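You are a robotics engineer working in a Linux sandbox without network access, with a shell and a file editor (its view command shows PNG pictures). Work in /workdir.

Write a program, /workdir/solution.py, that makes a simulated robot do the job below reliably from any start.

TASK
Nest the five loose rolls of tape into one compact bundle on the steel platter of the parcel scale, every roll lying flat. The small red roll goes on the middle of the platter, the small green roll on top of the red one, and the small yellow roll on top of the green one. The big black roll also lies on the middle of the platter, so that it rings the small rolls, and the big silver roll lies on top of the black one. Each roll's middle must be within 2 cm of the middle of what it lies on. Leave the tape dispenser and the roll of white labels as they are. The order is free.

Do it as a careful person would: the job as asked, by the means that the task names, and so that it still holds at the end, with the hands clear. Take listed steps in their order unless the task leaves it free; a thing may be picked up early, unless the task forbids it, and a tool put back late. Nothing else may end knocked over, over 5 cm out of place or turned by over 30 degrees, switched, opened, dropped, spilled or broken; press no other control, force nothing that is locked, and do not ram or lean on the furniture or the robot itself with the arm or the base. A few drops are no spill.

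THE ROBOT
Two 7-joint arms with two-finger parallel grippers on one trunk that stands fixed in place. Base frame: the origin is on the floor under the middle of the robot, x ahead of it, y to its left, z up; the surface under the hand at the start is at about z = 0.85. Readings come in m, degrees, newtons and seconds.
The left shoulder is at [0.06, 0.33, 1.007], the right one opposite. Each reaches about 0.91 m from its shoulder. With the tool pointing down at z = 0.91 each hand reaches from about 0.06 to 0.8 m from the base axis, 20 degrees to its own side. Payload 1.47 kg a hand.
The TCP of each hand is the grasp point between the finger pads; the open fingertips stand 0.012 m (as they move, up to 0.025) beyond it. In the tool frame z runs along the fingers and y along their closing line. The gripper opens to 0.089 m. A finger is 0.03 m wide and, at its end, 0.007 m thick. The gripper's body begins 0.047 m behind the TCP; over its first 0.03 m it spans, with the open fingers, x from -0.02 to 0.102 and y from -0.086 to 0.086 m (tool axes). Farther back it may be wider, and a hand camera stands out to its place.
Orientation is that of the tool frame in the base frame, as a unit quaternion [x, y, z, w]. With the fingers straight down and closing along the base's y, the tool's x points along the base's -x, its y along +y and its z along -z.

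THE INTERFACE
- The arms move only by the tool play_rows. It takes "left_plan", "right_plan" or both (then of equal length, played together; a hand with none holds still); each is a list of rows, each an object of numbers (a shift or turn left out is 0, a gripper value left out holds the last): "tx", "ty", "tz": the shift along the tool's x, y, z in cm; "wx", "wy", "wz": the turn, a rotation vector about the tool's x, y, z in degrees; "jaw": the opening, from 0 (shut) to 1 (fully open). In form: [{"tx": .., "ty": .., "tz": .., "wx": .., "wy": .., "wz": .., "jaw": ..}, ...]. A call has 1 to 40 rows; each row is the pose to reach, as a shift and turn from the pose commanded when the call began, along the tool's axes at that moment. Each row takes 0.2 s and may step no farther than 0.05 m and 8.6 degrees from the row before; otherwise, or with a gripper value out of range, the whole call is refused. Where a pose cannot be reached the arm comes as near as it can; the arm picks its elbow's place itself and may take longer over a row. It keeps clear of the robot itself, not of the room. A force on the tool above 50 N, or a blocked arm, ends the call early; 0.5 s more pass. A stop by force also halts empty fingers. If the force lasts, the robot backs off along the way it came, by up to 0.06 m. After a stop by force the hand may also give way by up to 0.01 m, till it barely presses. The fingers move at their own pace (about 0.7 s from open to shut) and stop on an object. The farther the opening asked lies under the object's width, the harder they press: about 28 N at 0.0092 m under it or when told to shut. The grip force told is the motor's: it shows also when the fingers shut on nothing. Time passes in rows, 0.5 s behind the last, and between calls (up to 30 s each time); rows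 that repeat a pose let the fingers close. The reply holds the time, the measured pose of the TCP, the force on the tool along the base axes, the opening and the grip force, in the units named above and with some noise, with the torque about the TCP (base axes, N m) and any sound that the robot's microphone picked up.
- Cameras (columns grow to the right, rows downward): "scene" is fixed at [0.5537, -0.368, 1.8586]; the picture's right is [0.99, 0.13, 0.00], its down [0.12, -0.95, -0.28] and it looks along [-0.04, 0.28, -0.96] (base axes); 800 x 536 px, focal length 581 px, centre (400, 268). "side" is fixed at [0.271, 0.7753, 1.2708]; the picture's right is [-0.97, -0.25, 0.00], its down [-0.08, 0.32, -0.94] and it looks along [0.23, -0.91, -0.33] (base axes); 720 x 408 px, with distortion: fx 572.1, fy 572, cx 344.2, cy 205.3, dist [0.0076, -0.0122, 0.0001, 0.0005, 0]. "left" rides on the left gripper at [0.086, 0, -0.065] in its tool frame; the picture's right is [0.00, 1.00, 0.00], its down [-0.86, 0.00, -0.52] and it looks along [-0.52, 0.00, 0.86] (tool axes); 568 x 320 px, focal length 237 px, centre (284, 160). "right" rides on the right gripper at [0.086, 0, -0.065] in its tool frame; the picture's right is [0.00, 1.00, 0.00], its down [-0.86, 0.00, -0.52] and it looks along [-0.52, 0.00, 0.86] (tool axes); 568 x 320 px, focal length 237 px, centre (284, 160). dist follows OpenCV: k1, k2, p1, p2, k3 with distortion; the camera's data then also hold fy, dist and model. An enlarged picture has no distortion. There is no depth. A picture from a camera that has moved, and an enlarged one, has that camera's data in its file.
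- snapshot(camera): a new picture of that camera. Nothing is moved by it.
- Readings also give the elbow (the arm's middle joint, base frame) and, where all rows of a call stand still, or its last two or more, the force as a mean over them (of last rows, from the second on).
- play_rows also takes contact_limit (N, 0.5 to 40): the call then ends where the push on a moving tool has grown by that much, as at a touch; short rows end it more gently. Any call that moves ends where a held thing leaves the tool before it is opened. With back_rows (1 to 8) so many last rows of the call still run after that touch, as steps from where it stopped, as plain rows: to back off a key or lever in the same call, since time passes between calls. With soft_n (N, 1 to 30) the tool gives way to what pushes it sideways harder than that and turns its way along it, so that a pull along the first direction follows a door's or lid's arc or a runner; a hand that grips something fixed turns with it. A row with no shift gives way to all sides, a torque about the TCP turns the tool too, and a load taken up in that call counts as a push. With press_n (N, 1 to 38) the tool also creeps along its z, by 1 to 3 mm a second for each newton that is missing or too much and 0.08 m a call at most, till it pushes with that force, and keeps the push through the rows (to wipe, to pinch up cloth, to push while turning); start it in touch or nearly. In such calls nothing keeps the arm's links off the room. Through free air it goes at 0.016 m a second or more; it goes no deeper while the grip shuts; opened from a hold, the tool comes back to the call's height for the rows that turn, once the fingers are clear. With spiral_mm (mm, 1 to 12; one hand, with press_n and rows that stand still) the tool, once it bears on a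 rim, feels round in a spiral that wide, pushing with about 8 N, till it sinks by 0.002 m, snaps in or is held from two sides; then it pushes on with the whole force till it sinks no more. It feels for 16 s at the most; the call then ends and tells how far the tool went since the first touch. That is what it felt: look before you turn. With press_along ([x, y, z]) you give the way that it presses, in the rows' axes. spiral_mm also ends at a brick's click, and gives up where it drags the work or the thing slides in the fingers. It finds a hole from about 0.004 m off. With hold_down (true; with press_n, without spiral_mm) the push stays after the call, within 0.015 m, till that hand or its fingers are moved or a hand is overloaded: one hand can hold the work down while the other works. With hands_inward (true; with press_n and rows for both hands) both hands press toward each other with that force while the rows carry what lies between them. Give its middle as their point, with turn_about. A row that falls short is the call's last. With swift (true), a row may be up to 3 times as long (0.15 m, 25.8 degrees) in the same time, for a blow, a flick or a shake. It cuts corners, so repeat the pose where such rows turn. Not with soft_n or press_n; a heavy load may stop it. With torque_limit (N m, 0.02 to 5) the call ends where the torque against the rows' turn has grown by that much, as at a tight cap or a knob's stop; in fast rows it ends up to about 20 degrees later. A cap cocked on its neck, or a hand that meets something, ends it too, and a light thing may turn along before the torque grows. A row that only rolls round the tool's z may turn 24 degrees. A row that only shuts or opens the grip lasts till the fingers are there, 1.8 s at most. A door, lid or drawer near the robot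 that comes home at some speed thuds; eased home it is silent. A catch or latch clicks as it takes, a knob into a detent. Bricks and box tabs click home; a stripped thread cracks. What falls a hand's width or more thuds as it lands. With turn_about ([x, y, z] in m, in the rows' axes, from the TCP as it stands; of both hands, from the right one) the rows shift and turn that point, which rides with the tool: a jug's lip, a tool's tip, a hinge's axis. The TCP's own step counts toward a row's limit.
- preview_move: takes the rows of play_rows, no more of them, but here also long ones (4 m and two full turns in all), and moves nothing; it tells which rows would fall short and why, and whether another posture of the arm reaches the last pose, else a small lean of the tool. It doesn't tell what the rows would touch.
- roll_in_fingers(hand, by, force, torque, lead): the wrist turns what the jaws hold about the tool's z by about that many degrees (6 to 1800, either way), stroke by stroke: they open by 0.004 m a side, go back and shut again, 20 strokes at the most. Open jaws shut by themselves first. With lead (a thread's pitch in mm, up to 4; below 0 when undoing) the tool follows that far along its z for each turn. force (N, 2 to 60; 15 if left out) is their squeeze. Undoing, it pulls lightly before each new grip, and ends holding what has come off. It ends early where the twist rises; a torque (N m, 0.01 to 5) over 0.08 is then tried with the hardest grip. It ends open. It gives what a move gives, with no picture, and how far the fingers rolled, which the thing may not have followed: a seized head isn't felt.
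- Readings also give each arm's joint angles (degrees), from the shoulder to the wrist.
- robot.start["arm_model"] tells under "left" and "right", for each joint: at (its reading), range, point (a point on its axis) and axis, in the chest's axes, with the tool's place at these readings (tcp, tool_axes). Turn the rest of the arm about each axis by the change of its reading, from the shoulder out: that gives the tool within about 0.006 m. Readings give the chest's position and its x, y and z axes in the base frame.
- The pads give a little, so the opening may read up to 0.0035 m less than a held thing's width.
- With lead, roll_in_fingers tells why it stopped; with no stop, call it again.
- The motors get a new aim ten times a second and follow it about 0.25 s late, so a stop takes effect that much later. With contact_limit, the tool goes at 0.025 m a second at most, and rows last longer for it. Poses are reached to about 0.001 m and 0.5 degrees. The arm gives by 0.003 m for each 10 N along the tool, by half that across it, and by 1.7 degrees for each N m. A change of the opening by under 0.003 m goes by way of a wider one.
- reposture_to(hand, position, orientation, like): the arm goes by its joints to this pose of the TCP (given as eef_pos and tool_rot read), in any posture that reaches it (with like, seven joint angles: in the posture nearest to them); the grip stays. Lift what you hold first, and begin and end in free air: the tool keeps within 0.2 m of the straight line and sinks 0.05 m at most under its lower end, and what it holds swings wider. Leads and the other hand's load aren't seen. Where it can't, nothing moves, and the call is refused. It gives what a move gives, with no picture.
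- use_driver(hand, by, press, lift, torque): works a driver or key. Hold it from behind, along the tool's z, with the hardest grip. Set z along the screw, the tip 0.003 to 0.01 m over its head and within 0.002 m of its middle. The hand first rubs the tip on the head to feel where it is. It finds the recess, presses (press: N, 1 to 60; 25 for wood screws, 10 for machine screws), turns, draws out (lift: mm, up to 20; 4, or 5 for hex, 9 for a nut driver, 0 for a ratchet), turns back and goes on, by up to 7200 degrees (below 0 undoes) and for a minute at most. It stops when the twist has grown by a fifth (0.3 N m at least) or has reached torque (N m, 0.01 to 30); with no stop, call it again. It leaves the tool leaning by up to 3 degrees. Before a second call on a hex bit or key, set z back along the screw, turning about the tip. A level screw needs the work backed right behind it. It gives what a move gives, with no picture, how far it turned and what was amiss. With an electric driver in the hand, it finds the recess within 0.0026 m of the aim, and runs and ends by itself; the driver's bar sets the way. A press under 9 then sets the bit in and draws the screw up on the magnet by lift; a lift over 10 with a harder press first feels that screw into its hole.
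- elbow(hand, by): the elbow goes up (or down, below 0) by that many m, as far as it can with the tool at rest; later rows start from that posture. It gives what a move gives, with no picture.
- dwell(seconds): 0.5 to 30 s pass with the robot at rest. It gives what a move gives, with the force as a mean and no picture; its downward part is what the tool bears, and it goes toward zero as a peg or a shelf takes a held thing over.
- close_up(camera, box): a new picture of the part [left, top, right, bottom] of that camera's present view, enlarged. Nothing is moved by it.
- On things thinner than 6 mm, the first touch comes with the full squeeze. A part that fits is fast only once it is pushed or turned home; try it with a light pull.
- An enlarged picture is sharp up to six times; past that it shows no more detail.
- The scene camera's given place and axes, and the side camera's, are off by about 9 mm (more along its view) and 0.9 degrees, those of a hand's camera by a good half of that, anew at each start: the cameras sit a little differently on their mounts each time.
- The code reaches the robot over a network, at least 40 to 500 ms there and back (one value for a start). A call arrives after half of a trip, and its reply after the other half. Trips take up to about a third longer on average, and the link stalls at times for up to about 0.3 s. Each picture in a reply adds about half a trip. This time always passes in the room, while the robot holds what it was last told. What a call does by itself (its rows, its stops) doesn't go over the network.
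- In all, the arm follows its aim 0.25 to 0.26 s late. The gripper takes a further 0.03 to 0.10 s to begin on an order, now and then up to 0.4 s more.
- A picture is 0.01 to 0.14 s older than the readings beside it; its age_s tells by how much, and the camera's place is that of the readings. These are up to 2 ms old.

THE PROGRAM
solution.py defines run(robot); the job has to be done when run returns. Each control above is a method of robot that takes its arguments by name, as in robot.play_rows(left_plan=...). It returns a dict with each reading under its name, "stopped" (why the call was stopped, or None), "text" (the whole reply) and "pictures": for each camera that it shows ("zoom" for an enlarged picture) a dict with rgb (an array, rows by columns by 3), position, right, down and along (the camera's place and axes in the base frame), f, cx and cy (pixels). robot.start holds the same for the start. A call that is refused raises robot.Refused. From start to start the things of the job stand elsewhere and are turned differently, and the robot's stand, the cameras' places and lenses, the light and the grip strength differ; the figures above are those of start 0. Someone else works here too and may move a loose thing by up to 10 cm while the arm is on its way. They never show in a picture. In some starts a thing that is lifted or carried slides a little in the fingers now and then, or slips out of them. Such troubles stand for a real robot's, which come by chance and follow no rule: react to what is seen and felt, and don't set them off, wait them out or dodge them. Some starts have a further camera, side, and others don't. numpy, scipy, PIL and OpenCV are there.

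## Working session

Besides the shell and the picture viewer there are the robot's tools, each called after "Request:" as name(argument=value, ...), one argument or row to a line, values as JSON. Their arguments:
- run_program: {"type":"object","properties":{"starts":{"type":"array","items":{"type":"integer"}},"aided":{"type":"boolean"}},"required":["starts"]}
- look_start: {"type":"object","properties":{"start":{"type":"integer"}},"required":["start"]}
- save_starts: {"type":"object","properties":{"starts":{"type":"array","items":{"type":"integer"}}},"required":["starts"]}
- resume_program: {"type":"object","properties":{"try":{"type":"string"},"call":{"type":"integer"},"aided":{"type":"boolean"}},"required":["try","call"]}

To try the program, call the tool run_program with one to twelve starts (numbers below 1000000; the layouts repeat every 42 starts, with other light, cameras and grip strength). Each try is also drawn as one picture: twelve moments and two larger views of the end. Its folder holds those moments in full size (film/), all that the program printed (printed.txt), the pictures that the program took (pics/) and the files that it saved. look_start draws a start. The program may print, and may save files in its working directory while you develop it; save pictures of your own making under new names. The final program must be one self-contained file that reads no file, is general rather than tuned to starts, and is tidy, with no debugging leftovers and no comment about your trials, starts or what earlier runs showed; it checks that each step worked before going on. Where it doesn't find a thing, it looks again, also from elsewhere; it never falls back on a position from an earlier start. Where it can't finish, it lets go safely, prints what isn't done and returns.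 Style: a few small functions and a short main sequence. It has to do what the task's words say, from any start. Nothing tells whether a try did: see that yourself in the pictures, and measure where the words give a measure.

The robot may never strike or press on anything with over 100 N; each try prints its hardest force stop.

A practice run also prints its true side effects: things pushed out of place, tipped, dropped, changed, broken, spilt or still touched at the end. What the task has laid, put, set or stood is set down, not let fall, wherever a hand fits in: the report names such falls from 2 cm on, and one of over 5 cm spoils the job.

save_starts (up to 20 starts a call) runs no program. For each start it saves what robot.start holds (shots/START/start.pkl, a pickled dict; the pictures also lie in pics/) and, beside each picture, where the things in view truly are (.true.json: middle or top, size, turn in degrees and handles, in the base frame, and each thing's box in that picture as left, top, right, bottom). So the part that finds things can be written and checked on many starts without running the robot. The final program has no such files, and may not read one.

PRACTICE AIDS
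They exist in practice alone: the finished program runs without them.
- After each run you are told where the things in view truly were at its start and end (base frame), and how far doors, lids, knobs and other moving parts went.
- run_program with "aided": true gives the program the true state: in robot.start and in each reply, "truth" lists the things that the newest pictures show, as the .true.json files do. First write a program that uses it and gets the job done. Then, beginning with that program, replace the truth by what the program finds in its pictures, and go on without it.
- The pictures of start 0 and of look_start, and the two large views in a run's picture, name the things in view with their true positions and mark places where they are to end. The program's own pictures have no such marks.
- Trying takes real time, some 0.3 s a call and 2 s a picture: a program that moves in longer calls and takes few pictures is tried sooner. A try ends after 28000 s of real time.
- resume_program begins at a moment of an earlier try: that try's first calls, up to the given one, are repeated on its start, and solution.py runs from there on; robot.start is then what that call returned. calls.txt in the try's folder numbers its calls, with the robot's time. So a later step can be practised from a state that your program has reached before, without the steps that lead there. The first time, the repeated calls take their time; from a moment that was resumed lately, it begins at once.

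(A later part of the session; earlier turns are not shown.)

```bash
cd /workdir && cat dev/p2_motion.py
```

```text
# ---------------------------------------------------------------- the hands

FULL_OPENING = 0.089
FINGER_WIDTH = 0.03
ARM_LENGTHS = (0.298, 0.351)
FINGERS_DOWN = about([1, 0, 0], 180)
YAWS = np.arange(-180.0, 180.0, 10.0)

# A pose of the tool. The rotation may be a stack of rotations, with as many positions.
Pose = namedtuple("Pose", "position rotation")


def tool(yaw, lean=0.0):
    """Fingers down and the camera toward yaw, then the fingertips swung toward yaw by lean."""
    return about_z(yaw) * about([0, -1, 0], lean) * FINGERS_DOWN


def fingertip(opening):
    """How far the fingertips, which move on an arc, stand beyond the TCP."""
    return np.sqrt(0.055 ** 2 - (opening / 2 - 0.009) ** 2) - 0.03


def shifted(pose, shift):
    return Pose(pose.position + shift, pose.rotation)


def putting(point, place, rotation):
    """The pose or poses that put a point of the tool frame at a place."""
    return Pose(place - rotation.apply(point), rotation)


def cheapest(poses, costs):
    """Of a stack of poses, the one that costs least; None if none will do."""
    return Pose(poses.position[costs.argmin()], poses.rotation[costs.argmin()]) if costs.min() < np.inf else None


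def coordinates(pose):
    """A pose as position, lean and yaw. Straight lines in these keep the last joint off its stop."""
    lean = swing(-UP, pose.rotation.apply(UP))
    x_axis = (lean.inv() * pose.rotation).apply([1, 0, 0])
    return np.array([*pose.position, *lean.as_rotvec()[:2], np.arctan2(x_axis[1], x_axis[0])])


def poses_at(rows):
    return Pose(rows[:, :3], Rotation.from_rotvec(rows[:, 3:] * [1, 1, 0]) * tool(np.degrees(rows[:, 5])))


def spaced(knots, step=0.045, sink=0.045):
    """Coordinates a row apart, on straight lines from the first knot through the others."""
    legs = np.diff(knots, axis=0)
    lengths = np.max([np.linalg.norm(legs[:, :3], axis=1) / step, np.linalg.norm(legs[:, 3:], axis=1) / 0.13, -legs[:, 2] / sink], axis=0)
    marks = np.concatenate([[0], np.cumsum(np.ceil(lengths - 1e-6))])
    return np.array([np.interp(np.arange(max(marks[-1], 1) + 1), marks, column) for column in np.transpose(knots)]).T


def gripper_balls(opening):
    """Balls (x, y, z, radius) in the tool frame that fill the gripper and its camera."""
    half, tip = opening / 2, fingertip(opening)
    finger = [(x, half + 0.0035, tip - 0.004, 0.004) for x in (-0.011, 0, 0.011)]
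    finger += [(x, half + 0.0065, tip - back, 0.007) for x in (-0.008, 0.008) for back in (0.019, 0.035)]
    finger += [(0, half + 0.015, tip - 0.052, 0.014), (0, half + 0.032, tip - 0.07, 0.014)]
    body = [(0, 0.03, -0.062, 0.023), (0, 0.018, -0.1, 0.035)]
    middle = [(0, 0, -0.062, 0.023), (0, 0, -0.15, 0.045), (0, 0, -0.2, 0.045), (0, 0, -0.25, 0.045),
              (-0.042, 0, -0.098, 0.023), (0.055, 0, -0.108, 0.01), (0.09, 0, -0.083, 0.022)]
    side = np.array(finger + body)
    return np.vstack([side, side * [1, -1, 1, 1], middle])


class Hand:
    """One arm with its gripper and camera."""

    def __init__(self, robot, side):
        self.robot, self.side = robot, side
        self.sign = 1 if side == "left" else -1
        self.shoulder = np.array([0.06, 0.33 * self.sign, 1.007])
        self.rest = Pose(np.array([0.24, 0.5 * self.sign, 1.1]), tool(0))
        self.bench = View(robot.start["pictures"][side]).bench
        self.mount = np.zeros(6)
        self.held = None
        self.note(robot.start)

    def note(self, reply):
        self.pose = Pose(np.array(reply[self.side + "_eef_pos"]), Rotation.from_quat(reply[self.side + "_tool_rot"]))
        self.opening = reply[self.side + "_width"]

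    def command(self, control, **arguments):
        """Calls a control of the robot, watches over the held roll, and tells whether the call was stopped."""
        try:
            reply = control(**arguments)
        except self.robot.Refused as refusal:
            raise Trouble(f"refused: {refusal}")
        self.note(reply)
        if self.held and (self.opening < 0.012 or "left the tool" in (reply["stopped"] or "")):
            name, self.held = self.held.name, None
            raise Trouble(f"the {name} roll left the fingers")
        return bool(reply["stopped"])

    def play(self, rows, **options):
        return self.command(self.robot.play_rows, **{self.side + "_plan": rows}, **options)

    def follow(self, knots, opening=None, **options):
        """Moves through the given coordinates, slowly where they lead down, and tells whether it was stopped."""
        route = poses_at(spaced([coordinates(self.pose), *knots], sink=0.01)[1:])
        for first in range(0, len(route.position), 20):
            back = self.pose.rotation.inv()
            shifts = back.apply(route.position[first:first + 20] - self.pose.position) * 100
            turns = (back * route.rotation[first:first + 20]).as_rotvec(degrees=True)
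            rows = [dict(zip(("tx", "ty", "tz", "wx", "wy", "wz"), map(float, row))) for row in np.hstack([shifts, turns])]
            if opening is not None:
                rows[0]["jaw"] = opening / FULL_OPENING
            if self.play(rows, **options):
                return True
        return False

    def sweep(self, knots, opening=None):
        """Moves through free air."""
        if self.follow(knots, opening):
            raise Trouble(f"the {self.side} hand was stopped on its way")
        goal = poses_at(knots[-1:])
        if np.linalg.norm(self.pose.position - goal.position) > 0.015 or (self.pose.rotation.inv() * goal.rotation).magnitude() > 0.15:
            raise Trouble(f"the {self.side} hand fell short")

    def move(self, pose):
        self.sweep(self.within_reach(spaced([coordinates(self.pose), coordinates(pose)])[1:]))

    def feel(self, pose, force=4.0):
        """Moves slowly and tells whether something was touched."""
        return self.follow([coordinates(pose)], contact_limit=force)

    def grip(self, opening):
        self.play([{"jaw": min(opening / FULL_OPENING, 1.0)}])

    def unwind(self):
        """Goes to the rest pose with the elbow up and the wrist in the middle of its range."""
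        self.command(self.robot.reposture_to, hand=self.side, position=self.rest.position.tolist(),
                     orientation=self.rest.rotation.as_quat().tolist(), like=[0, 0, 0, 90, 0, 90, 0])

    def look(self):
        return View(self.robot.snapshot(camera=self.side)["pictures"][self.side], self.bench, self.mount)

    def hold(self, roll):
        back = self.pose.rotation.inv()
        self.held = Roll(roll.name, back.apply(roll.top - self.pose.position), back.apply(roll.axis))

    def carried(self):
        """The held roll in the base frame."""
        turn = self.pose.rotation
        return Roll(self.held.name, self.pose.position + turn.apply(self.held.top), turn.apply(self.held.axis))

    def lowest_tip(self, pose):
        """The height of the lowest corner of the fingertips."""
        corners = grid([-FINGER_WIDTH / 2, FINGER_WIDTH / 2], [-self.opening / 2, self.opening / 2], [fingertip(self.opening)])
        return (pose.position + pose.rotation.apply(corners))[:, 2].min()

    def wrists(self, poses):
        """For a stack of poses: the wrist joint as seen from the shoulder, and whether the hand is twisted too far."""
        axes = poses.rotation.as_matrix()
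        along = axes[:, :, 2]
        last = poses.position - 0.247 * along - self.shoulder
        outward = unit(last - along * (last * along).sum(1, keepdims=True))
        twist = np.degrees(np.arccos(np.clip((outward * axes[:, :, 0]).sum(1), -1, 1)))
        backward = axes[:, 0, 0] < -4 * abs(axes[:, 1, 0])
        return last - 0.076 * outward, backward | (twist > np.where(along[:, 2] < -0.94, 125, 50))

    def spare(self, poses):
        """For a stack of poses: how much farther the arm could stretch; below zero where it does not get there."""
        wrists, twisted = self.wrists(poses)
        span = np.linalg.norm(wrists, axis=1)
        return np.where(twisted | (span < 0.18), -1, sum(ARM_LENGTHS) - span)

    def within_reach(self, rows):
        """The coordinates, drawn level toward the shoulder where the arm is too short for them."""
        wrists, _ = self.wrists(poses_at(rows))
        level = np.linalg.norm(wrists[:, :2], axis=1)
        excess = np.maximum(level - np.sqrt((sum(ARM_LENGTHS) - 0.003) ** 2 - wrists[:, 2] ** 2), 0)
        return rows - np.pad(wrists[:, :2] * (excess / level)[:, None], [(0, 0), (0, 4)])

    def balls(self, poses, opening, but=()):
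        """For a stack of poses: middles and radii of balls that fill the gripper, the forearm and the held roll."""
        local = gripper_balls(opening)
        if self.held and self.held.name not in but:
            size = ROLLS[self.held.name].size
            rim = swing(-UP, self.held.axis).apply(circle(12) * size.radius + UP * size.height) + self.held.top
            local = np.vstack([local, np.c_[rim, np.zeros(12)]])
        middles = poses.position[:, None] + np.einsum("nij,kj->nki", poses.rotation.as_matrix(), local[:, :3])
        wrists, _ = self.wrists(poses)
        span = np.linalg.norm(wrists, axis=1, keepdims=True)
        inward = -wrists / span
        upper, fore = ARM_LENGTHS
        cosine = np.clip((fore ** 2 + span ** 2 - upper ** 2) / (2 * fore * span), -1, 1)
        to_elbow = cosine * inward + np.sqrt(1 - cosine ** 2) * unit(UP - inward * inward[:, 2:])
        forearm = self.shoulder + wrists[:, None] + to_elbow[:, None] * np.array([0, 0.08, 0.16])[:, None]
        return np.hstack([middles, forearm]), np.concatenate([local[:, 3], [0.06] * 3])


# ---------------------------------------------------------------- the workplace

# The scale and the shelf over it as boxes (lower and upper corner), from the middle of the platter.
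FIXTURES = np.array([
    [(-0.156, -0.156, -0.1), (0.165, 0.156, -0.018)],
    [(-0.15, -0.15, -0.1), (0.15, 0.15, 0.0)],
    [(-0.016, -0.178, -0.1), (0.016, 0.178, -0.046)],
    [(0.148, -0.118, -0.1), (0.23, 0.118, 0.22)],
    [(0.2, -2.0, 0.48), (0.8, 2.0, 0.6)],
])
CLUTTER_Z = BENCH_Z + 0.075
MARGIN = 0.025
NOWHERE = np.array([9.0, 9.0, 0.0])


def outside(excess):
    """The signed distance from a solid, given by how much a point exceeds each of its bounds."""
    return np.linalg.norm(np.maximum(excess, 0), axis=-1) + np.minimum(excess.max(-1), 0)


def gap_to_roll(points, roll):
    size = ROLLS[roll.name].size
    offsets = points - middle_of(roll)
    height = offsets @ roll.axis
    radius = np.linalg.norm(offsets - height[..., None] * roll.axis, axis=-1)
    wall = abs(radius - (size.radius + size.hole) / 2) - (size.radius - size.hole) / 2
    return outside(np.stack([wall, abs(height) - size.height / 2], -1))


def nearness(gaps):
    """A cost that grows as the gaps along the last axis fall below the margin."""
    return ((np.maximum(MARGIN - gaps, 0) / MARGIN) ** 2).sum(-1)


class Cell:
    """What is known of the workplace."""

    def __init__(self, robot):
        self.robot = robot
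        self.left, self.right = self.hands = Hand(robot, "left"), Hand(robot, "right")
        self.platter = NOWHERE
        self.scene_shift = np.zeros(3)
        self.rolls = {}
        self.missed = []
        self.scuffs = {name: [] for name in ORDER}
        self.clutter = cKDTree([NOWHERE[:2]])
        self.bare = np.zeros((0, 4))

    @property
    def middle(self):
        return platter_points(self.platter, np.zeros(3))

    @property
    def placed(self):
        """The rolls that make up the bundle so far."""
        return list(takewhile(self.in_place, ORDER))

    def in_place(self, name):
        """Whether a roll lies flat at its own height of the bundle, near the middle of its base."""
        kind = ROLLS[name]
        roll, base = self.rolls.get(name), self.rolls.get(kind.base)
        return (roll and tilt_of(roll.axis) < 1 and abs(underside(roll) - kind.seat) < 0.001
                and apart(roll.top, base.top if base else self.middle) < kind.slack)

    def on_platter(self, points):
        return about_z(-np.degrees(self.platter[2])).apply((points - self.middle).reshape(-1, 3)).reshape(points.shape)

    def over_platter(self, point):
        return abs(self.on_platter(point)[:2]).max() < PLATTER_HALF

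    def gaps(self, points, but=()):
        """How far points are from the scale, the shelf and the rolls."""
        local = self.on_platter(points)
        gaps = [outside(np.maximum(low - local, local - high)) for low, high in FIXTURES]
        return np.min(gaps + [gap_to_roll(points, roll) for roll in self.rolls.values() if roll.name not in but], axis=0)

    def clutter_gaps(self, points):
        """How far points are from the other things on the bench, whose shapes are known only roughly."""
        level = self.clutter.query(points[..., :2], distance_upper_bound=0.1)[0]
        return outside(np.stack([np.minimum(level, 0.1) - 0.007, points[..., 2] - CLUTTER_Z], -1))

    def costs(self, hand, poses, opening, rise, but=(), doubt=0.003):
        """For a stack of poses, to be come at from a rise: how awkward each is; infinite if it will not do.

        A pose may seem to overlap with something by as much as the places are in doubt."""
        costs = 0.15 * (hand.pose.rotation.inv() * poses.rotation).magnitude()
        for stage in (poses, shifted(poses, rise)):
            middles, radii = hand.balls(stage, opening, but)
            gaps, spare = self.gaps(middles, but) - radii, hand.spare(stage)
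            costs += nearness(np.minimum(gaps, self.clutter_gaps(middles) - radii)) + 50 * np.maximum(0.025 - spare, 0)
            costs[(np.minimum(gaps, middles[..., 2] - radii - BENCH_Z).min(1) < -doubt) | (spare < 0.003)] = np.inf
        return costs

    def crowding(self, hand, rows, opening, lifts):
        """For each lift and each row of coordinates: how near the hand is to anything."""
        middles, radii = hand.balls(poses_at(rows), opening)
        middles = middles + np.multiply.outer(lifts, UP)[:, None, None]
        return nearness(np.min([self.gaps(middles), self.clutter_gaps(middles), middles[..., 2] - BENCH_Z], axis=0) - radii)

    def way(self, hand, goal, opening, pull):
        """The cost and the coordinates of a way that clears everything; a held roll stays low, so it has no far to fall."""
        ends = np.array([coordinates(hand.pose), coordinates(goal)])
        pulled = ends - pull * np.eye(6)[0] * (ends[:, :1] > 0.5)
        rows = spaced([ends[0], *pulled, ends[1]], 0.03)
        if hand.held:
            rows[1:-1, 2] = ends[:, 2].min()
        rows, lifts = hand.within_reach(rows), np.arange(0, 0.17, 0.01)
        needed = rows[:, 2] + lifts[(self.crowding(hand, rows, opening, lifts) + 4 * lifts[:, None]).argmin(0)]
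        distance = abs(np.subtract.outer(range(len(rows)), range(len(rows))))
        rows[:, 2] = (needed - 0.03 * np.maximum(distance - 1, 0)).max(1)
        rows = hand.within_reach(rows)
        return self.crowding(hand, rows, opening, [0]).sum() + 10 * pull, np.vstack([rows, hand.within_reach(ends[1:])])

    def travel(self, hand, goal, opening=None):
        """Takes a hand to a pose, with the other hand out of its way."""
        if goal is not hand.rest:
            self.park(self.left if hand is self.right else self.right)
        ways = [self.way(hand, goal, max(hand.opening, opening or 0), pull) for pull in (0, 0.08, 0.16)]
        hand.sweep(min(ways, key=lambda way: way[0])[1], opening)

    def park(self, hand):
        if np.linalg.norm(hand.pose.position - hand.rest.position) > 0.03:
            self.travel(hand, hand.rest)
```

```bash
cd /workdir && cat dev/p3_job.py
```

```text
# ---------------------------------------------------------------- finding things

def fixed_view(cell, camera):
    picture = cell.robot.snapshot(camera=camera)["pictures"][camera]
    return View(dict(picture, position=picture["position"] + (cell.scene_shift if camera == "scene" else 0)))


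def wide_views(cell):
    """Yields views of the bench: the scene camera's first, then others from elsewhere."""
    for hand in cell.hands:
        cell.park(hand)
    for camera in ("scene", "side"):
        if camera in cell.robot.start["pictures"]:
            yield fixed_view(cell, camera)
    for hand in (cell.right, cell.left):
        for x, y, yaw, lean in ((0.42, 0.3, 0, 20), (0.45, 0.3, -40, 45), (0.45, 0.3, 40, 45), (0.5, 0.05, -60, 10)):
            cell.travel(hand, Pose(np.array([x, y * hand.sign, 1.17]), tool(yaw * hand.sign, lean)), FULL_OPENING)
            yield hand.look()


def platter_views(cell, middle):
    """Yields the right camera's views of the platter from three sides."""
    pitch = about([0, -1, 0], 14)
    for offset, yaw in (([-0.02, -0.04, 0.21], -70), ([-0.02, 0.04, 0.21], 70), ([-0.05, 0.0, 0.21], 0)):
        cell.travel(cell.right, Pose(middle + pitch.apply(offset), pitch * tool(yaw)), FULL_OPENING)
        yield cell.right.look()


def measure_platter(cell):
    """Finds the platter, then measures it, and with it the right camera's mount, from near by."""
    middles = grid(np.arange(0.3, 0.95, 0.01), np.arange(-0.6, 0.6, 0.01), [PLATTER_Z])
    for view in wide_views(cell):
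        rough, score = spot_platter(view, middles)
        if score > 0.65:
            place, mount, seen = fit_platter(list(platter_views(cell, platter_points(rough, np.zeros(3)))), rough)
            if seen > 0.3 and np.linalg.norm(mount[:3]) < 0.025:
                cell.platter, cell.right.mount = place, mount
                cell.scene_shift = np.array([*(place - rough)[:2], 0]) * (view.position[2] > 1.5)
                return
    raise Trouble("the platter was not found")


def settle(cell, view, roll):
    """The roll made flat, and put on the platter, its seat or the bench, where the view shows it about so."""
    if not roll:
        return None
    kind, distance = ROLLS[roll.name], np.linalg.norm(roll.top - view.position)
    if kind.size.radius * np.hypot(*roll.axis[:2]) < 0.001 + 0.01 * distance:
        roll = roll._replace(axis=UP)
    for level, slack in ((PLATTER_Z, 0.02), (kind.seat, 0.02), (BENCH_Z, 0.08)):
        resting = at_height(view, roll, roll.top[2] + level - underside(roll))
        if cell.over_platter(resting.top) == (level > BENCH_Z) and abs(underside(roll) - level) < max(slack * distance, 0.005):
            return resting
    return roll


def spot_on_bench(cell, view, name):
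    """The roll, if a view from afar shows it lying about flat on the bench."""
    tops = grid(np.arange(0.12, 1.12, 0.005), np.arange(-0.65, 0.8, 0.005), [BENCH_Z + ROLLS[name].size.height])
    roll = settle(cell, view, find_roll(view, name, tops))
    return roll if roll and not cell.over_platter(roll.top) else None


def search(cell, name):
    """Looks for a roll, however it lies, from one place after another."""
    for view in wide_views(cell):
        roll = (spot_on_bench(cell, view, name)
                or settle(cell, view, find_any_way(view, name, np.array([0.62, 0.05, BENCH_Z + 0.06]), (0.48, 0.72, 0.05))))
        if roll:
            return roll
    raise Trouble(f"the {name} roll was not found")


def map_bench(cell, view):
    """Notes where the bench is not seen to be free, and how much free room lies around each point of it."""
    step = 0.01
    xs, ys = np.arange(0.1, 1.2, step), np.arange(-0.7, 0.95, step)
    points = grid(xs, ys, [BENCH_Z]).reshape(len(xs), len(ys), 3)
    wood = ndimage.binary_opening(view.read(view.wood(), points), iterations=2)
    labels, _ = ndimage.label(wood)
    outline = cv2.convexHull(np.argwhere(labels == np.bincount(labels[wood], minlength=1).argmax())[:, ::-1].astype(np.int32))
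    bench = cv2.fillConvexPoly(np.zeros(wood.shape, np.uint8), outline, 1) > 0
    rays = (view.position - points) / (view.position[2] - BENCH_Z)
    known = np.min([cell.gaps(points + rays * z) for z in (0.01, 0.03, 0.05, 0.12, 0.2, 0.27)], axis=0) < 0.018
    unseen = ~view.read(np.ones(view.greyness.shape, bool), points)
    clutter = ndimage.binary_opening(bench & ~wood & ~known, np.ones((3, 3))) | unseen
    cell.clutter = cKDTree(points[clutter][:, :2])
    cell.bare = np.c_[points.reshape(-1, 3), ndimage.distance_transform_edt(bench & ~clutter).ravel() * step]


def is_covered(roll, others):
    return any(other and apart(other.top, roll.top) < 0.05 and other.top[2] > roll.top[2] + 0.012 for other in others)


def find_by_platter(cell, view, name, others):
    """The roll, if it is seen on or beside the platter. One that lies under another is taken to lie as before."""
    known = cell.rolls.get(name)
    if known and is_covered(known, others):
        return known
    roll = known and find_near(view, known, (0.012, 0.012, 0))
    return settle(cell, view, roll or find_any_way(view, name, cell.middle + 0.04 * UP, (0.24, 0.24, 0.082)))


def take_stock(cell):
    """Finds out anew where the rolls are and where the bench is free."""
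    if cell.platter is NOWHERE:
        measure_platter(cell)
    scene, views = next(wide_views(cell)), platter_views(cell, cell.middle)
    found = {name: None if name in cell.placed else spot_on_bench(cell, scene, name) for name in ORDER}
    while not all(found.values()) and (view := next(views, None)):
        for name in sorted(ORDER, key=lambda name: -cell.rolls[name].top[2] if name in cell.rolls else -np.inf):
            found[name] = found[name] or find_by_platter(cell, view, name, found.values())
    cell.rolls = {name: roll for name, roll in found.items() if roll}
    map_bench(cell, scene)


def see_held(hand, view):
    """Measures how the roll sits in the fingers now."""
    expected = hand.carried()
    roll = find_near(view, expected, (0.018, 0.018, 0.018)) or find_any_way(view, expected.name, expected.top, (0.035,) * 3)
    if not roll:
        raise Trouble(f"the {expected.name} roll is not seen in the fingers")
    hand.hold(roll)


def check_bundle(cell, view):
    """Makes sure that the placed rolls which can be seen have not moved."""
    for known in (cell.rolls[name] for name in cell.placed):
        if not is_covered(known, cell.rolls.values()):
            roll = find_near(view, known, (0.012, 0.012, 0))
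            if not roll or apart(roll.top, known.top) > 0.006 or abs(roll.top[2] - known.top[2]) > 0.008:
                raise Trouble(f"the {known.name} roll has moved")


# ---------------------------------------------------------------- handling a roll

# How a hand is to take a roll, and the step that follows: add_to_bundle, set_aside or turn_over.
Grasp = namedtuple("Grasp", "hand roll pose step")

# For turning a small roll over: a quarter turn about the closing line, and where its middle is held the second time.
QUARTER = about([0, -1, 0], 90)
SECOND_GRIP = np.array([0.008, 0, fingertip(2 * SMALL.radius) - 0.002])


def opening_for(name):
    return 0.084 if ROLLS[name].size is SMALL else 0.05


def grasp_poses(roll, depth, leans):
    """Poses that take a small roll across its middle or a big one by its wall, and how far each leans."""
    size = ROLLS[roll.name].size
    lean, yaw, side = grid(leans, YAWS, [0] if size is SMALL else [-1, 1]).T
    behind, ahead = depth * np.tan(np.radians(lean)), FINGER_WIDTH * np.cos(np.radians(lean))
    inner = np.sqrt(np.maximum(size.hole ** 2 - ((behind + ahead) / 2) ** 2, 0))
    width = 2 * size.radius + 0 * lean if size is SMALL else size.radius - inner
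    along = np.maximum((behind - ahead) / 2, -0.009 if size is SMALL else -FINGER_WIDTH)
    corner = about_z(yaw).apply(np.c_[along, side * (size.radius + inner) / 2, 0 * lean - depth])
    positions = corner + tool(yaw, lean).apply(np.c_[0 * lean + FINGER_WIDTH / 2, 0 * lean, -fingertip(width)])
    return Pose(roll.top + swing(UP, roll.axis).apply(positions), swing(UP, roll.axis) * tool(yaw, lean)), lean


def tipped(poses, roll):
    """The poses at the end of the first and of the second quarter turn of a small roll taken in these poses."""
    middle, turned = middle_of(roll), poses.rotation * QUARTER
    first_grip = poses.rotation.inv().apply(middle - poses.position)
    return putting(first_grip, middle + 0.02 * UP, turned), putting(SECOND_GRIP, middle + 0.005 * UP, turned)


def plan_grasp(cell, roll, step, doubt=0.003):
    """The best grasp of a roll for a step, or None. For the bundle it is the right hand's, and nearly upright."""
    if step is not set_aside and tilt_of(roll.axis) > 8 or step is turn_over and underside(roll) > BENCH_Z + 0.005:
        return None
    small, final, opening = ROLLS[roll.name].size is SMALL, step is add_to_bundle, opening_for(roll.name)
    faces = [roll, other_face(roll)] if tilt_of(roll.axis) > 75 else [roll]
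    leans = {add_to_bundle: [12 if small else 0], set_aside: [0, 12, 22, 32, 42, 50, 57], turn_over: [57]}[step]
    depths = [0.013 if small or (final and roll.name == "black") else 0.02] + [0.008] * int(apart(roll.top, cell.middle) < 0.08)
    best, least = None, np.inf
    for face, hand, depth in product(faces, [cell.right] if final else cell.hands, depths):
        poses, lean = grasp_poses(face, depth, leans)
        costs = cell.costs(hand, poses, opening, 0.025 * face.axis, [roll.name], doubt) + lean / 30 - 200 * depth
        costs += sum((missed.inv() * poses.rotation).magnitude() < 0.5 for missed in cell.missed[-3:])
        if step is turn_over:
            costs += sum(cell.costs(hand, turned, opening, 0.03 * UP, [roll.name], -0.005) for turned in tipped(poses, roll))
        if costs.min() < least:
            best, least = Grasp(hand, face, cheapest(poses, costs), step), costs.min()
    return best


def due_step(cell, name):
    """A roll that no longer shows its scuff has fallen upside down, and is turned back first."""
    looks = cell.scuffs[name]
    return turn_over if any(looks) and not looks[-1] and looks.count(False) < 8 else add_to_bundle


def approach(cell, grasp):
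    """Brings the hand over its grasp and looks. Returns the corrected grasp, or None if a new plan is needed."""
    hand, expected = grasp.hand, grasp.roll
    cell.travel(hand, shifted(grasp.pose, 0.04 * expected.axis + 0.035 * UP), opening_for(expected.name))
    view = hand.look()
    roll = find_near(view, expected, (0.04, 0.04, 0.01))
    if not roll:
        hand.move(shifted(hand.pose, 0.07 * UP))
        view = hand.look()
        roll = find_any_way(view, expected.name, expected.top + 0.016 * UP, (0.15, 0.15, 0.05))
    if not roll:
        raise Trouble(f"the {expected.name} roll is not where it was")
    roll = cell.rolls[roll.name] = settle(cell, view, roll)
    if ROLLS[roll.name].size is SMALL and tilt_of(roll.axis) < 1:
        cell.scuffs[roll.name].append(is_scuffed(view, roll))
    if (np.linalg.norm(roll.top - expected.top) < 0.01 and roll.axis @ expected.axis > 0.995
            and grasp.step in (set_aside, due_step(cell, roll.name))):
        return grasp._replace(roll=roll, pose=shifted(grasp.pose, roll.top - expected.top))


def close_on(hand, roll):
    """Closes the fingers and tells whether they have the roll; if not, they open again."""
    hand.grip(0.0)
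    low, high = (0.056, 0.066) if ROLLS[roll.name].size is SMALL else (0.016, 0.034)
    if low < hand.opening < high:
        hand.hold(roll)
    else:
        hand.grip(opening_for(roll.name))
    return bool(hand.held)


def pick_up(cell, grasp):
    """Feels its way down to the grasp, closes the fingers and lifts. Tells whether the hand has the roll."""
    hand, roll, pose, _ = grasp
    if any(hand.feel(shifted(pose, rise * roll.axis), 6) for rise in (0.025, 0.005, 0.0)) or not close_on(hand, roll):
        cell.missed.append(pose.rotation)
        hand.move(shifted(pose, 0.025 * roll.axis))
        return False
    del cell.rolls[roll.name]
    hand.move(shifted(hand.pose, MARGIN * UP))
    see_held(hand, hand.look())
    return True


def holding(hand, spot, turns=0.0):
    """The pose or poses in which the held roll lies level with its underside on the spot, turned by so many degrees."""
    rotations = about_z(turns) * swing(hand.carried().axis, UP) * hand.pose.rotation
    return putting(hand.held.top, spot + UP * ROLLS[hand.held.name].size.height, rotations)


def plan_holding(cell, hand, spot, aside=np.zeros(3)):
    """The best pose to have the held roll over the spot, or beside it by a shift in the tool's axes; or None."""
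    poses = holding(hand, spot, YAWS)
    poses = shifted(poses, poses.rotation.apply(aside) * [1, 1, 0])
    return cheapest(poses, cell.costs(hand, poses, hand.opening + 0.014, -0.01 * UP))


def lower(hand, spot, rim):
    """Lowers the held roll past the rim till it rests, or till the fingertips are at the rim. Tells whether it got there."""
    def at(level):
        return holding(hand, np.array([*spot[:2], level]))

    hand.move(at(rim + 0.012))
    see_held(hand, hand.look())
    floor = max(spot[2] - 0.012, spot[2] + rim + 0.001 - hand.lowest_tip(at(spot[2])))
    if not any(hand.feel(at(level)) for level in [rim + 0.005, *np.arange(rim - 0.008, floor + 0.006, -0.014), floor]):
        return True
    limit = max(floor, spot[2]) + ROLLS[hand.held.name].size.height + (0.0035 if spot[2] > BENCH_Z else 0.012)
    if hand.carried().top[2] > limit:
        see_held(hand, hand.look())
    return hand.carried().top[2] < limit


def let_go(cell, hand):
    """Opens the fingers, rises, and looks at what was set down."""
    roll, hand.held = hand.carried(), None
    cell.rolls[roll.name] = roll
    hand.grip(hand.opening + 0.014)
    hand.move(shifted(hand.pose, 0.03 * UP))
    hand.move(shifted(hand.pose, 0.04 * UP))
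    view = hand.look()
    seen = settle(cell, view, find_near(view, roll, (0.02, 0.02, 0.01)))
    if not seen:
        raise Trouble(f"the {roll.name} roll is not where it was set down")
    cell.rolls[roll.name] = seen


def free_spots(cell, roll):
    """Yields places on the bench, roomy and near ones first, from which the roll can be taken for its next step."""
    size = ROLLS[roll.name].size
    for margin in (0.05, 0.03, 0.015):
        spots = cell.bare[cell.bare[:, 3] > size.radius + margin, :3]
        spots = spots[np.linalg.norm((spots - cell.right.shoulder)[:, :2], axis=1) < 0.72 - margin]
        spots = spots[cell.gaps(spots + 0.01 * UP) > size.radius + margin]
        for spot in spots[np.argsort(np.linalg.norm(spots - roll.top, axis=1))][:1500:10]:
            tops = spot + size.height * UP + 0.012 * circle(3)
            if all(plan_grasp(cell, Roll(roll.name, top, UP), due_step(cell, roll.name)) for top in tops):
                yield spot


def set_aside(cell, hand):
    """Sets the held roll down on a free part of the bench."""
    for spot in free_spots(cell, hand.carried()):
        pose = plan_holding(cell, hand, spot + 0.012 * UP)
        if pose:
            cell.travel(hand, shifted(pose, 0.013 * UP))
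            if not lower(hand, spot, BENCH_Z):
                raise Trouble(f"something is under the {hand.held.name} roll")
            return let_go(cell, hand)
    raise Trouble(f"there is no free place for the {hand.held.name} roll")


def tip_onto_bench(hand, rotation):
    """Turns the held small roll about its middle, just over the bench, and lowers it till it rests."""
    middle = np.array([*middle_of(hand.carried())[:2], BENCH_Z + 0.048])
    for turn in (hand.pose.rotation, rotation):
        hand.move(putting(middle_of(hand.held), middle, turn))
    for gap in (0.004, -0.001, -0.006):
        if hand.feel(shifted(hand.pose, UP * (BENCH_Z + gap - underside(hand.carried())))):
            break
    if underside(hand.carried()) > BENCH_Z + 0.008:
        raise Trouble(f"the {hand.held.name} roll does not reach the bench")


def turn_over(cell, hand):
    """Turns the held small roll over by two quarter turns; between them it stands on its edge in the open fingers."""
    leaning = swing(hand.carried().axis, UP) * hand.pose.rotation
    tip_onto_bench(hand, leaning * QUARTER)
    roll, hand.held = other_face(hand.carried()), None
    roll = roll._replace(top=np.array([*roll.top[:2], BENCH_Z + SMALL.radius]))
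    hand.grip(opening_for(roll.name))
    hand.move(putting(SECOND_GRIP, middle_of(roll), leaning))
    if not close_on(hand, roll):
        raise Trouble(f"the {roll.name} roll did not stay on its edge")
    tip_onto_bench(hand, leaning * QUARTER)
    let_go(cell, hand)


def bring_over(cell, hand, point, aside=np.zeros(3)):
    pose = plan_holding(cell, hand, point + MARGIN * UP, aside)
    if not pose:
        raise Trouble(f"the {hand.held.name} roll cannot be brought to the bundle")
    cell.travel(hand, pose)


def add_to_bundle(cell, hand):
    """Checks the bundle, sets the held roll in its place and checks it there."""
    name = hand.held.name
    tops = np.array([cell.rolls[placed].top for placed in cell.placed[-2:]] or [cell.middle])
    spot, rim = np.array([*tops.mean(0)[:2], ROLLS[name].seat]), tops[-1, 2]
    over = np.array([*spot[:2], rim])
    if cell.placed:
        small = ROLLS[name].size is SMALL
        bring_over(cell, hand, over, np.array([-0.045, 0, 0] if small else [-0.02, 0.11 * np.sign(hand.held.top[1]), 0]))
        view = hand.look()
        see_held(hand, view)
        check_bundle(cell, view)
    for _ in range(3):
        bring_over(cell, hand, over)
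        if lower(hand, spot, rim):
            let_go(cell, hand)
            if name not in cell.placed:
                raise Trouble(f"the {name} roll does not lie right")
            return
        hand.move(shifted(hand.pose, UP * (rim + 0.012 - underside(hand.carried()))))
    if name == "black":
        del cell.rolls["red"]  # it may have shifted unseen under the green roll
    raise Trouble(f"the {name} roll does not go down")


# ---------------------------------------------------------------- the job

def clearance(roll, point):
    """The level distance from a point to a roll's rim."""
    return apart(roll.top, point) - ROLLS[roll.name].size.radius


def in_the_way(cell, name):
    """The loose rolls that lie on the named one or where the bundle is to be, the highest first."""
    wanted = cell.rolls.get(name)
    loose = [roll for roll in cell.rolls.values() if roll.name not in (name, *cell.placed)]
    return [roll for roll in sorted(loose, key=lambda roll: -roll.top[2]) if clearance(roll, cell.middle) < BIG.radius + 0.02
            or wanted and clearance(roll, wanted.top) < ROLLS[name].size.radius - 0.005 and roll.top[2] > wanted.top[2]]


def beside(cell, roll):
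    """The rolls that may hem this one in and can be taken away; one of the bundle comes last."""
    names = [name for name in ORDER if name not in cell.placed] + cell.placed[-1:]
    others = [cell.rolls[name] for name in names if name in cell.rolls and name != roll.name]
    return [other for other in others if clearance(other, roll.top) < ROLLS[roll.name].size.radius + 0.048]


def next_grasp(cell):
    """Chooses what to take: a roll in the way, else the next roll, else a roll that hems one of these in."""
    name = ORDER[len(cell.placed)]
    if name not in cell.rolls and not in_the_way(cell, name):
        cell.rolls[name] = search(cell, name)
    choices = ([(roll, set_aside) for roll in in_the_way(cell, name)]
               or [(cell.rolls[name], due_step(cell, name)), (cell.rolls[name], set_aside)])
    choices += [(roll, set_aside) for roll in beside(cell, choices[0][0])]
    for doubt, (roll, step) in product((0.003, 0.012), choices):
        grasp = plan_grasp(cell, roll, step, doubt)
        if grasp:
            return grasp
    raise Trouble(f"no hand can take the {choices[0][0].name} roll")


def build_bundle(cell):
    """Moves rolls until the bundle is complete, or until taking one off the platter calls for a new look."""
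    for _ in range(25):
        grasp = approach(cell, next_grasp(cell))
        if grasp and pick_up(cell, grasp):
            grasp.step(cell, grasp.hand)
            if grasp.step is set_aside and cell.over_platter(grasp.roll.top):
                return
        if cell.placed == ORDER:
            return


def put_down_here(hand):
    """Lowers whatever the hand holds until it rests, and lets go of it."""
    hand.held = None
    hand.feel(shifted(hand.pose, UP * (BENCH_Z - hand.lowest_tip(hand.pose))))
    hand.grip(hand.opening + 0.014)


def attempt(step, *arguments):
    """Does a step and tells whether it worked."""
    try:
        step(*arguments)
    except Trouble as trouble:
        print(trouble)
        return False
    return True


def withdraw(cell):
    """Leaves both hands empty and at rest."""
    for hand in cell.hands:
        if hand.held:
            attempt(set_aside, cell, hand)
        if hand.held:
            attempt(put_down_here, hand)
        if not attempt(cell.park, hand):
            attempt(cell.travel, hand, Pose(hand.rest.position, hand.pose.rotation))
        if hand.pose.position[0] < 0.45 and hand.pose.position[2] > 1.05:
            attempt(hand.unwind)


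def run(robot):
    cell = Cell(robot)
    for hand in cell.hands:
        attempt(hand.unwind)
    for _ in range(16):
        if attempt(take_stock, cell):
            if cell.placed == ORDER:
                break
            attempt(build_bundle, cell)
        withdraw(cell)
    withdraw(cell)
    left = ORDER[len(cell.placed):]
    print("Not done. Not in place: " + ", ".join(left) if left else "All five rolls are nested on the platter.")
```

```bash
cd /workdir && ls runs | tail -12; cat dev/steps.sh; cat dev/rec.py; cat dev/inject.py; dev/steps.sh runs/014_start138 | head -80
```

```text
012_start56
012_start57
012_start58
013_start58
014_start126
014_start127
014_start130
014_start132
014_start135
014_start138
014_start143
014_start145
#!/bin/bash
grep -E "next_grasp|INJECT|is_scuffed|! [a-z_]+ Trouble" $1/log.txt | grep -v "${2:-zzz}" | sed -E 's/ +/ /g; s/\[[-0-9., ]+\] tilt [0-9.]+ err//; s/< next_grasp =//; s/cpu.*//; s/P\(\[([-0-9.]+), ([-0-9.]+), [0-9.]+\]/\1 \2/' | cut -c1-130 | uniq | awk '/is_scuffed/{printf " [%s]", $NF; next}{printf "\n%s",$0}'; echo


# ================================================================ DEV ONLY
import pickle as _pickle, time as _time, traceback as _tb, functools as _ft
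_LOG = []
_TXT = []
_ST = {"t": 0.0, "truth": None, "depth": 0}


def _say(*a):
    _TXT.append("%6.1f %s%s" % (_ST["t"], "  " * _ST["depth"], " ".join(str(x) for x in a)))


def _fmt(x):
    if isinstance(x, Roll):
        s = "%s(%s tilt %.1f" % (x.name, np.round(x.top, 4).tolist(), tilt_of(x.axis))
        best = None
        for t in _ST["truth"] or []:
            if t["name"] == ("duct tape" if ROLLS[x.name].size is BIG else "insulating tape"):
                d = x.top - x.axis * ROLLS[x.name].size.height / 2 - np.array(t["centre"])
                if best is None or np.linalg.norm(d) < np.linalg.norm(best[0]):
                    best = (d, t)
        if best is not None:
            s += " err %s ttilt %s" % (np.round(best[0] * 1000, 1).tolist(), best[1]["tilt"])
        return s + ")"
    if isinstance(x, Pose):
        if x.rotation.single:
            c = coordinates(x)
            return "P(%s lean %.0f yaw %.0f)" % (np.round(c[:3], 4).tolist(), np.degrees(np.linalg.norm(c[3:5])), np.degrees(c[5]))
        return "poses"
    if callable(x):
        return x.__name__
    if isinstance(x, Hand):
        return x.side
    if isinstance(x, np.ndarray):
        return str(np.round(x, 4).tolist()) if x.size < 10 else "arr"
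    if isinstance(x, (tuple, list)):
        return "(" + ", ".join(_fmt(y) for y in x) + ")"
    if isinstance(x, float):
        return "%.4f" % x
    if isinstance(x, (str, int, bool, type(None), np.bool_)):
        return str(x)
    return ""


def _trace(name, quiet=False):
    f = globals()[name]

    def g(*a, **k):
        c0 = _time.process_time()
        if not quiet:
            _say(">", name, " ".join(_fmt(x) for x in a))
            _ST["depth"] += 1
        try:
            r = f(*a, **k)
        except Exception as e:
            _ST["depth"] -= not quiet
            _say("!", name, type(e).__name__, str(e)[:300])
            raise
        _ST["depth"] -= not quiet
        _say("<", name, " ".join(_fmt(x) for x in a if isinstance(x, str)) if quiet else "", "=", _fmt(r), "cpu %.1f" % (_time.process_time() - c0))
        return r
    g.__name__ = name
    globals()[name] = g


def _strip(rep):
    rep = dict(rep)
    rep["pictures"] = {c: {k: v for k, v in p.items() if k != "rgb"} for c, p in (rep.get("pictures") or {}).items()}
    return rep


class _Rec:
    def __init__(self, robot):
        self._r = robot
        self.Refused = robot.Refused
        self.start = robot.start
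        _ST["truth"] = robot.start.get("truth")
        _LOG.append(("start", {}, _strip(robot.start)))
        self.n = 0
        self.pics = 0

    def __getattr__(self, name):
        def call(**k):
            try:
                rep = getattr(self._r, name)(**k)
            except self.Refused as e:
                _LOG.append((name, k, str(e)))
                _say("REFUSED", name, e)
                raise
            self.n += 1
            _LOG.append((name, k, _strip(rep)))
            _ST["t"] = rep.get("t", _ST["t"])
            if rep.get("truth"):
                _ST["truth"] = rep["truth"]
            if name == "snapshot":
                self.pics += 1
                _say("#%d snap" % self.n, k["camera"], "pic", self.pics)
            else:
                sides = [s for s in ("left", "right") if s + "_plan" in k or k.get("hand") == s] or ["right"]
                for s in sides:
                    p = Pose(np.array(rep[s + "_eef_pos"]), Rotation.from_quat(rep[s + "_tool_rot"]))
                    _say("#%d" % self.n, name, s, len(k.get(s + "_plan", [])), "cl" if "contact_limit" in k else "", _fmt(p), "w", rep[s + "_width"],
                         "F", rep[s + "_ft_force"], "J", [round(j) for j in rep[s + "_joint angles"]], "ez", round(rep[s + "_elbow"][2], 2), "STOP " + rep["stopped"].split(":", 1)[-1][:45] if rep["stopped"] else "",
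                         {q: rep[q] for q in rep if "sound" in q or "heard" in q} or "")
            return rep
        return call


_run = run
for _n in _LOUD.split():
    if _n in globals():
        _trace(_n)
for _n in _QUIET.split():
    if _n in globals():
        _trace(_n, True)


def run(robot):
    try:
        _run(_Rec(robot))
    except Exception:
        _say(_tb.format_exc())
        print(_tb.format_exc()[-700:])
    finally:
        print("sim", _ST["t"], "cpu", round(_time.process_time(), 1))
        open("log.txt", "w").write("\n".join(_TXT) + "\n")
        if type(robot).__name__ != "Mock":
            _pickle.dump(_LOG, open("log.pkl", "wb"))

# ---- DEV ONLY: lets go of the held roll at awkward moments, to practise recovery
_INJ = {"left": 4, "done": [], "cell": None, "rng": None}
_cell_init = Cell.__init__


def _init(self, robot):
    _cell_init(self, robot)
    _INJ["cell"] = self
    _INJ["rng"] = np.random.default_rng(int(robot.start["pictures"]["scene"]["rgb"][::7, ::7].astype(int).sum()) + _SEED)


Cell.__init__ = _init
_follow = Hand.follow


def _follow_dropping(self, knots, opening=None, **options):
    cell, rng = _INJ["cell"], _INJ["rng"]
    if self.held and _INJ["left"] and not options and _INJ["done"].count(self.held.name) < 1 + (ROLLS[self.held.name].size is BIG):
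        rows = spaced([coordinates(self.pose), *knots], 0.012)[1:]
        route = poses_at(rows)
        tops = route.position + route.rotation.apply(self.held.top)
        size = ROLLS[self.held.name].size
        local = cell.on_platter(tops)
        edge = abs(abs(local[:, :2]).max(1) - PLATTER_HALF - 0.3 * size.radius) < 0.5 * size.radius
        off = np.linalg.norm(local[:, :2], axis=1)
        bundle = (off > 0.008) & (off < size.radius + (0.04 if "black" in cell.placed else 0.02)) & bool(cell.placed)
        high = local[:, 2] - size.height > 0.015
        for good, chance in ((bundle & high, 0.3), (edge & high, 0.4)) if _SEED < 100 else ((edge & high & (abs(local[:, :2]).max(1) > PLATTER_HALF + 0.006), 0.8 * (size is SMALL)),):
            if good.any() and rng.random() < chance:
                k = rng.choice(np.flatnonzero(good))
                _INJ["left"] -= 1
                _INJ["done"].append(self.held.name)
                keep = spaced([coordinates(self.pose), *rows[:k + 1][::-3][::-1]])[1:]
                _follow(self, keep)
                name, self.held = self.held.name, None
                _say("INJECT drop", name, np.round(local[k], 3))
                self.play([{"jaw": min((self.opening + 0.016) / FULL_OPENING, 1.0)}] * 3)
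                raise Trouble(f"the {name} roll left the fingers (injected)")
    return _follow(self, knots, opening, **options)


Hand.follow = _follow_dropping

 24.3  (right, red( [5.5, -0.6, 0.5] ttilt 0), 0.5209 -0.1626 lean 12 yaw -0), add_to_bundle)  [True]
 39.1  (right, red( [57.6, 42.3, 0.5] ttilt 0), 0.514 -0.1597 lean 12 yaw -0), add_to_bundle)  [True]
 41.7  (right, red( [-1.8, 0.9, 0.5] ttilt 0), 0.4544 -0.2018 lean 12 yaw -30), add_to_bundle)  [True]
 54.3 INJECT drop red [-0.15 0.013 0.047]
 55.9 ! add_to_bundle Trouble the red roll left the fingers (injected)
 61.7  (right, red( [5.1, -1.1, 0.5] ttilt 180), 0.4814 -0.2184 lean 12 yaw 30), add_to_bundle)  [False]
 71.1  (right, red( [-1.7, 1.7, 0.5] ttilt 180), 0.4784 -0.2133 lean 0 yaw 30), set_aside)  [False]
 91.3  (left, red( [-2.0, 1.9, 0.5] ttilt 180), 0.5033 0.0614 lean 57 yaw -20), turn_over)  [False]
 126.0 ! turn_over Trouble the red roll did not stay on its edge
 146.8  (left, red( [-5.0, 1.8, 1.4] ttilt 90), 0.545 0.0592 lean 32 yaw -34), set_aside) 
 161.3  (right, red( [-3.8, 5.5, 0.0] ttilt 90), 0.5515 0.0636 lean 47 yaw -24), set_aside) 
 180.2  (right, red( [-4.5, 4.4, 0.0] ttilt 90), 0.5155 0.0853 lean 62 yaw 124), set_aside) 
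 190.5  (right, red( [-9.3, 4.8, 0.0] ttilt 90), 0.5107 0.0857 lean 62 yaw 124), set_aside) 
 195.5  (right, red( [-12.3, 7.0, 0.0] ttilt 90), 0.543 0.0651 lean 47 yaw -24), set_aside) 
 206.1  (right, red( [-4.8, 4.6, 0.0] ttilt 90), 0.5505 0.0628 lean 46 yaw -24), set_aside) 
 211.8  (right, red( [-4.4, 4.2, 0.0] ttilt 90), 0.5155 0.085 lean 62 yaw 124), set_aside) 
 221.9  (right, red( [-9.8, 5.1, 0.0] ttilt 90), 0.5102 0.086 lean 62 yaw 124), set_aside) 
 226.9  (right, red( [-11.3, 6.1, 0.0] ttilt 90), 0.544 0.0643 lean 46 yaw -24), set_aside) 
 237.3  (right, red( [-3.8, 3.9, 0.0] ttilt 90), 0.5515 0.0621 lean 47 yaw -24), set_aside) 
 242.9  (right, red( [-4.9, 4.4, 0.0] ttilt 90), 0.515 0.0851 lean 62 yaw 124), set_aside) 
 253.2  (right, red( [-9.9, 5.3, 0.0] ttilt 90), 0.5101 0.0861 lean 62 yaw 124), set_aside) 
 258.3  (right, red( [-12.0, 6.8, 0.0] ttilt 90), 0.5433 0.065 lean 46 yaw -24), set_aside) 
 268.6  (right, red( [-4.3, 4.4, 0.0] ttilt 90), 0.551 0.0626 lean 46 yaw -24), set_aside) 
 274.2  (right, red( [-4.5, 4.2, 0.0] ttilt 90), 0.5155 0.085 lean 62 yaw 124), set_aside) 
 284.5  (right, red( [-10.3, 5.8, 0.0] ttilt 90), 0.5096 0.0866 lean 62 yaw 124), set_aside) 
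 289.4  (right, red( [-12.1, 6.9, 0.0] ttilt 90), 0.5432 0.0652 lean 46 yaw -24), set_aside) 
 299.7  (right, red( [-3.8, 4.2, 0.0] ttilt 90), 0.5514 0.0624 lean 46 yaw -24), set_aside) 
 305.4  (right, red( [-4.8, 4.1, 0.0] ttilt 90), 0.5152 0.0849 lean 62 yaw 124), set_aside) 
 315.6  (right, red( [-10.3, 5.7, 0.0] ttilt 90), 0.5097 0.0865 lean 62 yaw 124), set_aside) 
 320.6  (right, red( [-11.6, 6.7, 0.0] ttilt 90), 0.5437 0.0648 lean 46 yaw -24), set_aside) 
 331.1  (right, red( [-3.7, 3.8, 0.0] ttilt 90), 0.5517 0.062 lean 46 yaw -24), set_aside) 
 336.9  (right, red( [-3.9, 3.9, 0.0] ttilt 90), 0.5161 0.0847 lean 62 yaw 124), set_aside) 
 347.0  (right, red( [-10.2, 5.8, 0.0] ttilt 90), 0.5098 0.0866 lean 62 yaw 124), set_aside) 
 351.9  (right, red( [-11.1, 6.1, 0.0] ttilt 90), 0.5441 0.0643 lean 46 yaw -24), set_aside) 
 376.7  (right, red( [-2.9, 2.0, 0.1] ttilt 90), 0.5526 0.0603 lean 47 yaw -24), set_aside) 
 400.9  (left, red( [-1.9, 2.0, 0.5] ttilt 180), 0.5131 0.0603 lean 57 yaw -10), turn_over)  [False]
 436.5 ! turn_over Trouble the red roll did not stay on its edge
 512.8  (right, red( [-5.9, 7.9, 0.2] ttilt 90), 0.5566 0.0799 lean 46 yaw -15), set_aside) 
 543.0  (left, red( [-2.4, 1.3, 0.5] ttilt 180), 0.4729 0.1017 lean 57 yaw -20), turn_over)  [False]
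 577.2 ! turn_over Trouble the red roll did not stay on its edge
 583.2  (left, red( [6.6, 2.4, 0.5] ttilt 0), 0.5806 0.0774 lean 0 yaw 0), set_aside)  [True]
 605.1  (right, red( [-1.8, -0.3, 0.5] ttilt 0), 0.5676 0.0807 lean 12 yaw -0), add_to_bundle)  [True]
 635.4  (left, green( [8.7, 4.0, 0.5] ttilt 0), 0.6737 0.171 lean 0 yaw 0), set_aside)  [True]
 645.3  (left, green( [-1.1, 0.7, 0.5] ttilt 0), 0.6639 0.1677 lean 0 yaw 0), set_aside)  [True]
 662.4  (right, green( [-0.9, -0.1, 0.5] ttilt 0), 0.5875 0.0899 lean 12 yaw -0), add_to_bundle)  [True]
 683.6 INJECT drop green [-0.085 0.166 0.046]
 685.0 ! add_to_bundle Trouble the green roll left the fingers (injected)
 699.8  (right, green( [7.4, 1.7, 0.5] ttilt 180), 0.6291 0.0264 lean 12 yaw -60), add_to_bundle)  [False]
 707.0  (right, green( [0.2, 1.5, 0.5] ttilt 180), 0.6242 0.0223 lean 0 yaw -60), set_aside)  [False]
 725.6  (left, green( [0.1, 2.0, 0.5] ttilt 180), 0.4924 0.0624 lean 57 yaw -20), turn_over)  [False]
 760.3 ! turn_over Trouble the green roll did not stay on its edge
 829.7  (left, green( [-8.2, 3.9, 0.2] ttilt 90), 0.6048 0.1944 lean 42 yaw -20), set_aside) 
 846.0  (right, green( [-1.3, 2.6, 0.3] ttilt 90), 0.6113 0.1917 lean 51 yaw -18), set_aside) 
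 862.8  (right, green( [-6.3, 5.5, 0.3] ttilt 90), 0.6065 0.195 lean 50 yaw -17), set_aside) 
 868.5  (right, green( [-4.2, 4.3, 0.4] ttilt 90), 0.608 0.1928 lean 52 yaw -19), set_aside) 
 873.8  (right, green( [-5.6, 5.0, 0.2] ttilt 90), 0.6064 0.1935 lean 52 yaw -19), set_aside) 
 895.8  (left, green( [-2.1, 1.0, 0.5] ttilt 180), 0.5229 0.1112 lean 57 yaw -10), turn_over)  [True]
 906.7  (right, green( [2.8, -0.9, 0.5] ttilt 180), 0.5362 0.1081 lean 12 yaw -0), add_to_bundle)  [False]
 918.0  (left, green( [-1.0, 1.5, 0.5] ttilt 180), 0.5241 0.1117 lean 57 yaw -10), turn_over)  [True]
 929.3  (right, green( [2.5, -0.9, 0.5] ttilt 180), 0.5359 0.1081 lean 12 yaw -0), add_to_bundle)  [False]
 941.2  (left, green( [-1.2, 1.4, 0.5] ttilt 180), 0.5238 0.1116 lean 57 yaw -10), turn_over)  [True]
 953.1  (right, green( [2.7, -0.9, 0.5] ttilt 180), 0.5361 0.1081 lean 12 yaw -0), add_to_bundle)  [False]
 965.7  (left, green( [-1.1, 1.4, 0.5] ttilt 180), 0.5239 0.1117 lean 57 yaw -10), turn_over)  [True]
 976.8  (right, green( [2.9, -0.9, 0.5] ttilt 180), 0.5364 0.1081 lean 12 yaw -0), add_to_bundle)  [False]
 987.9  (left, green( [-1.1, 1.4, 0.5] ttilt 180), 0.5239 0.1116 lean 57 yaw -10), turn_over)  [True]
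 999.1  (right, green( [2.7, -1.0, 0.5] ttilt 180), 0.5362 0.108 lean 12 yaw -0), add_to_bundle)  [False]
1029.2  (left, black( [11.0, 1.7, 0.0] ttilt 0), 0.8201 0.0888 lean 32 yaw -0), set_aside) 
1039.0 ! approach Trouble refused: row 1 steps farther than a row can; nothing moved
1050.9  (left, black( [11.0, 1.7, -0.0] ttilt 0), 0.8201 0.0888 lean 32 yaw -0), set_aside) 
1060.7 ! approach Trouble refused: row 1 steps farther than a row can; nothing moved
1071.5  (left, black( [11.0, 1.7, 0.0] ttilt 0), 0.8201 0.0888 lean 32 yaw -0), set_aside) 
1080.9 ! approach Trouble refused: row 1 steps farther than a row can; nothing moved
1091.6  (left, black( [11.0, 1.7, 0.0] ttilt 0), 0.8201 0.0888 lean 32 yaw -0), set_aside) 
1100.9 ! approach Trouble refused: row 1 steps farther than a row can; nothing moved
1112.2  (left, black( [11.0, 1.7, 0.0] ttilt 0), 0.8201 0.0888 lean 32 yaw -0), set_aside) 
1121.3 ! approach Trouble refused: row 1 steps farther than a row can; nothing moved
1132.2  (left, black( [11.0, 1.7, -0.0] ttilt 0), 0.8201 0.0888 lean 32 yaw -0), set_aside) 
1141.7 ! approach Trouble refused: row 1 steps farther than a row can; nothing moved
1153.0  (left, black( [11.0, 1.7, 0.0] ttilt 0), 0.8201 0.0888 lean 32 yaw -0), set_aside) 
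```

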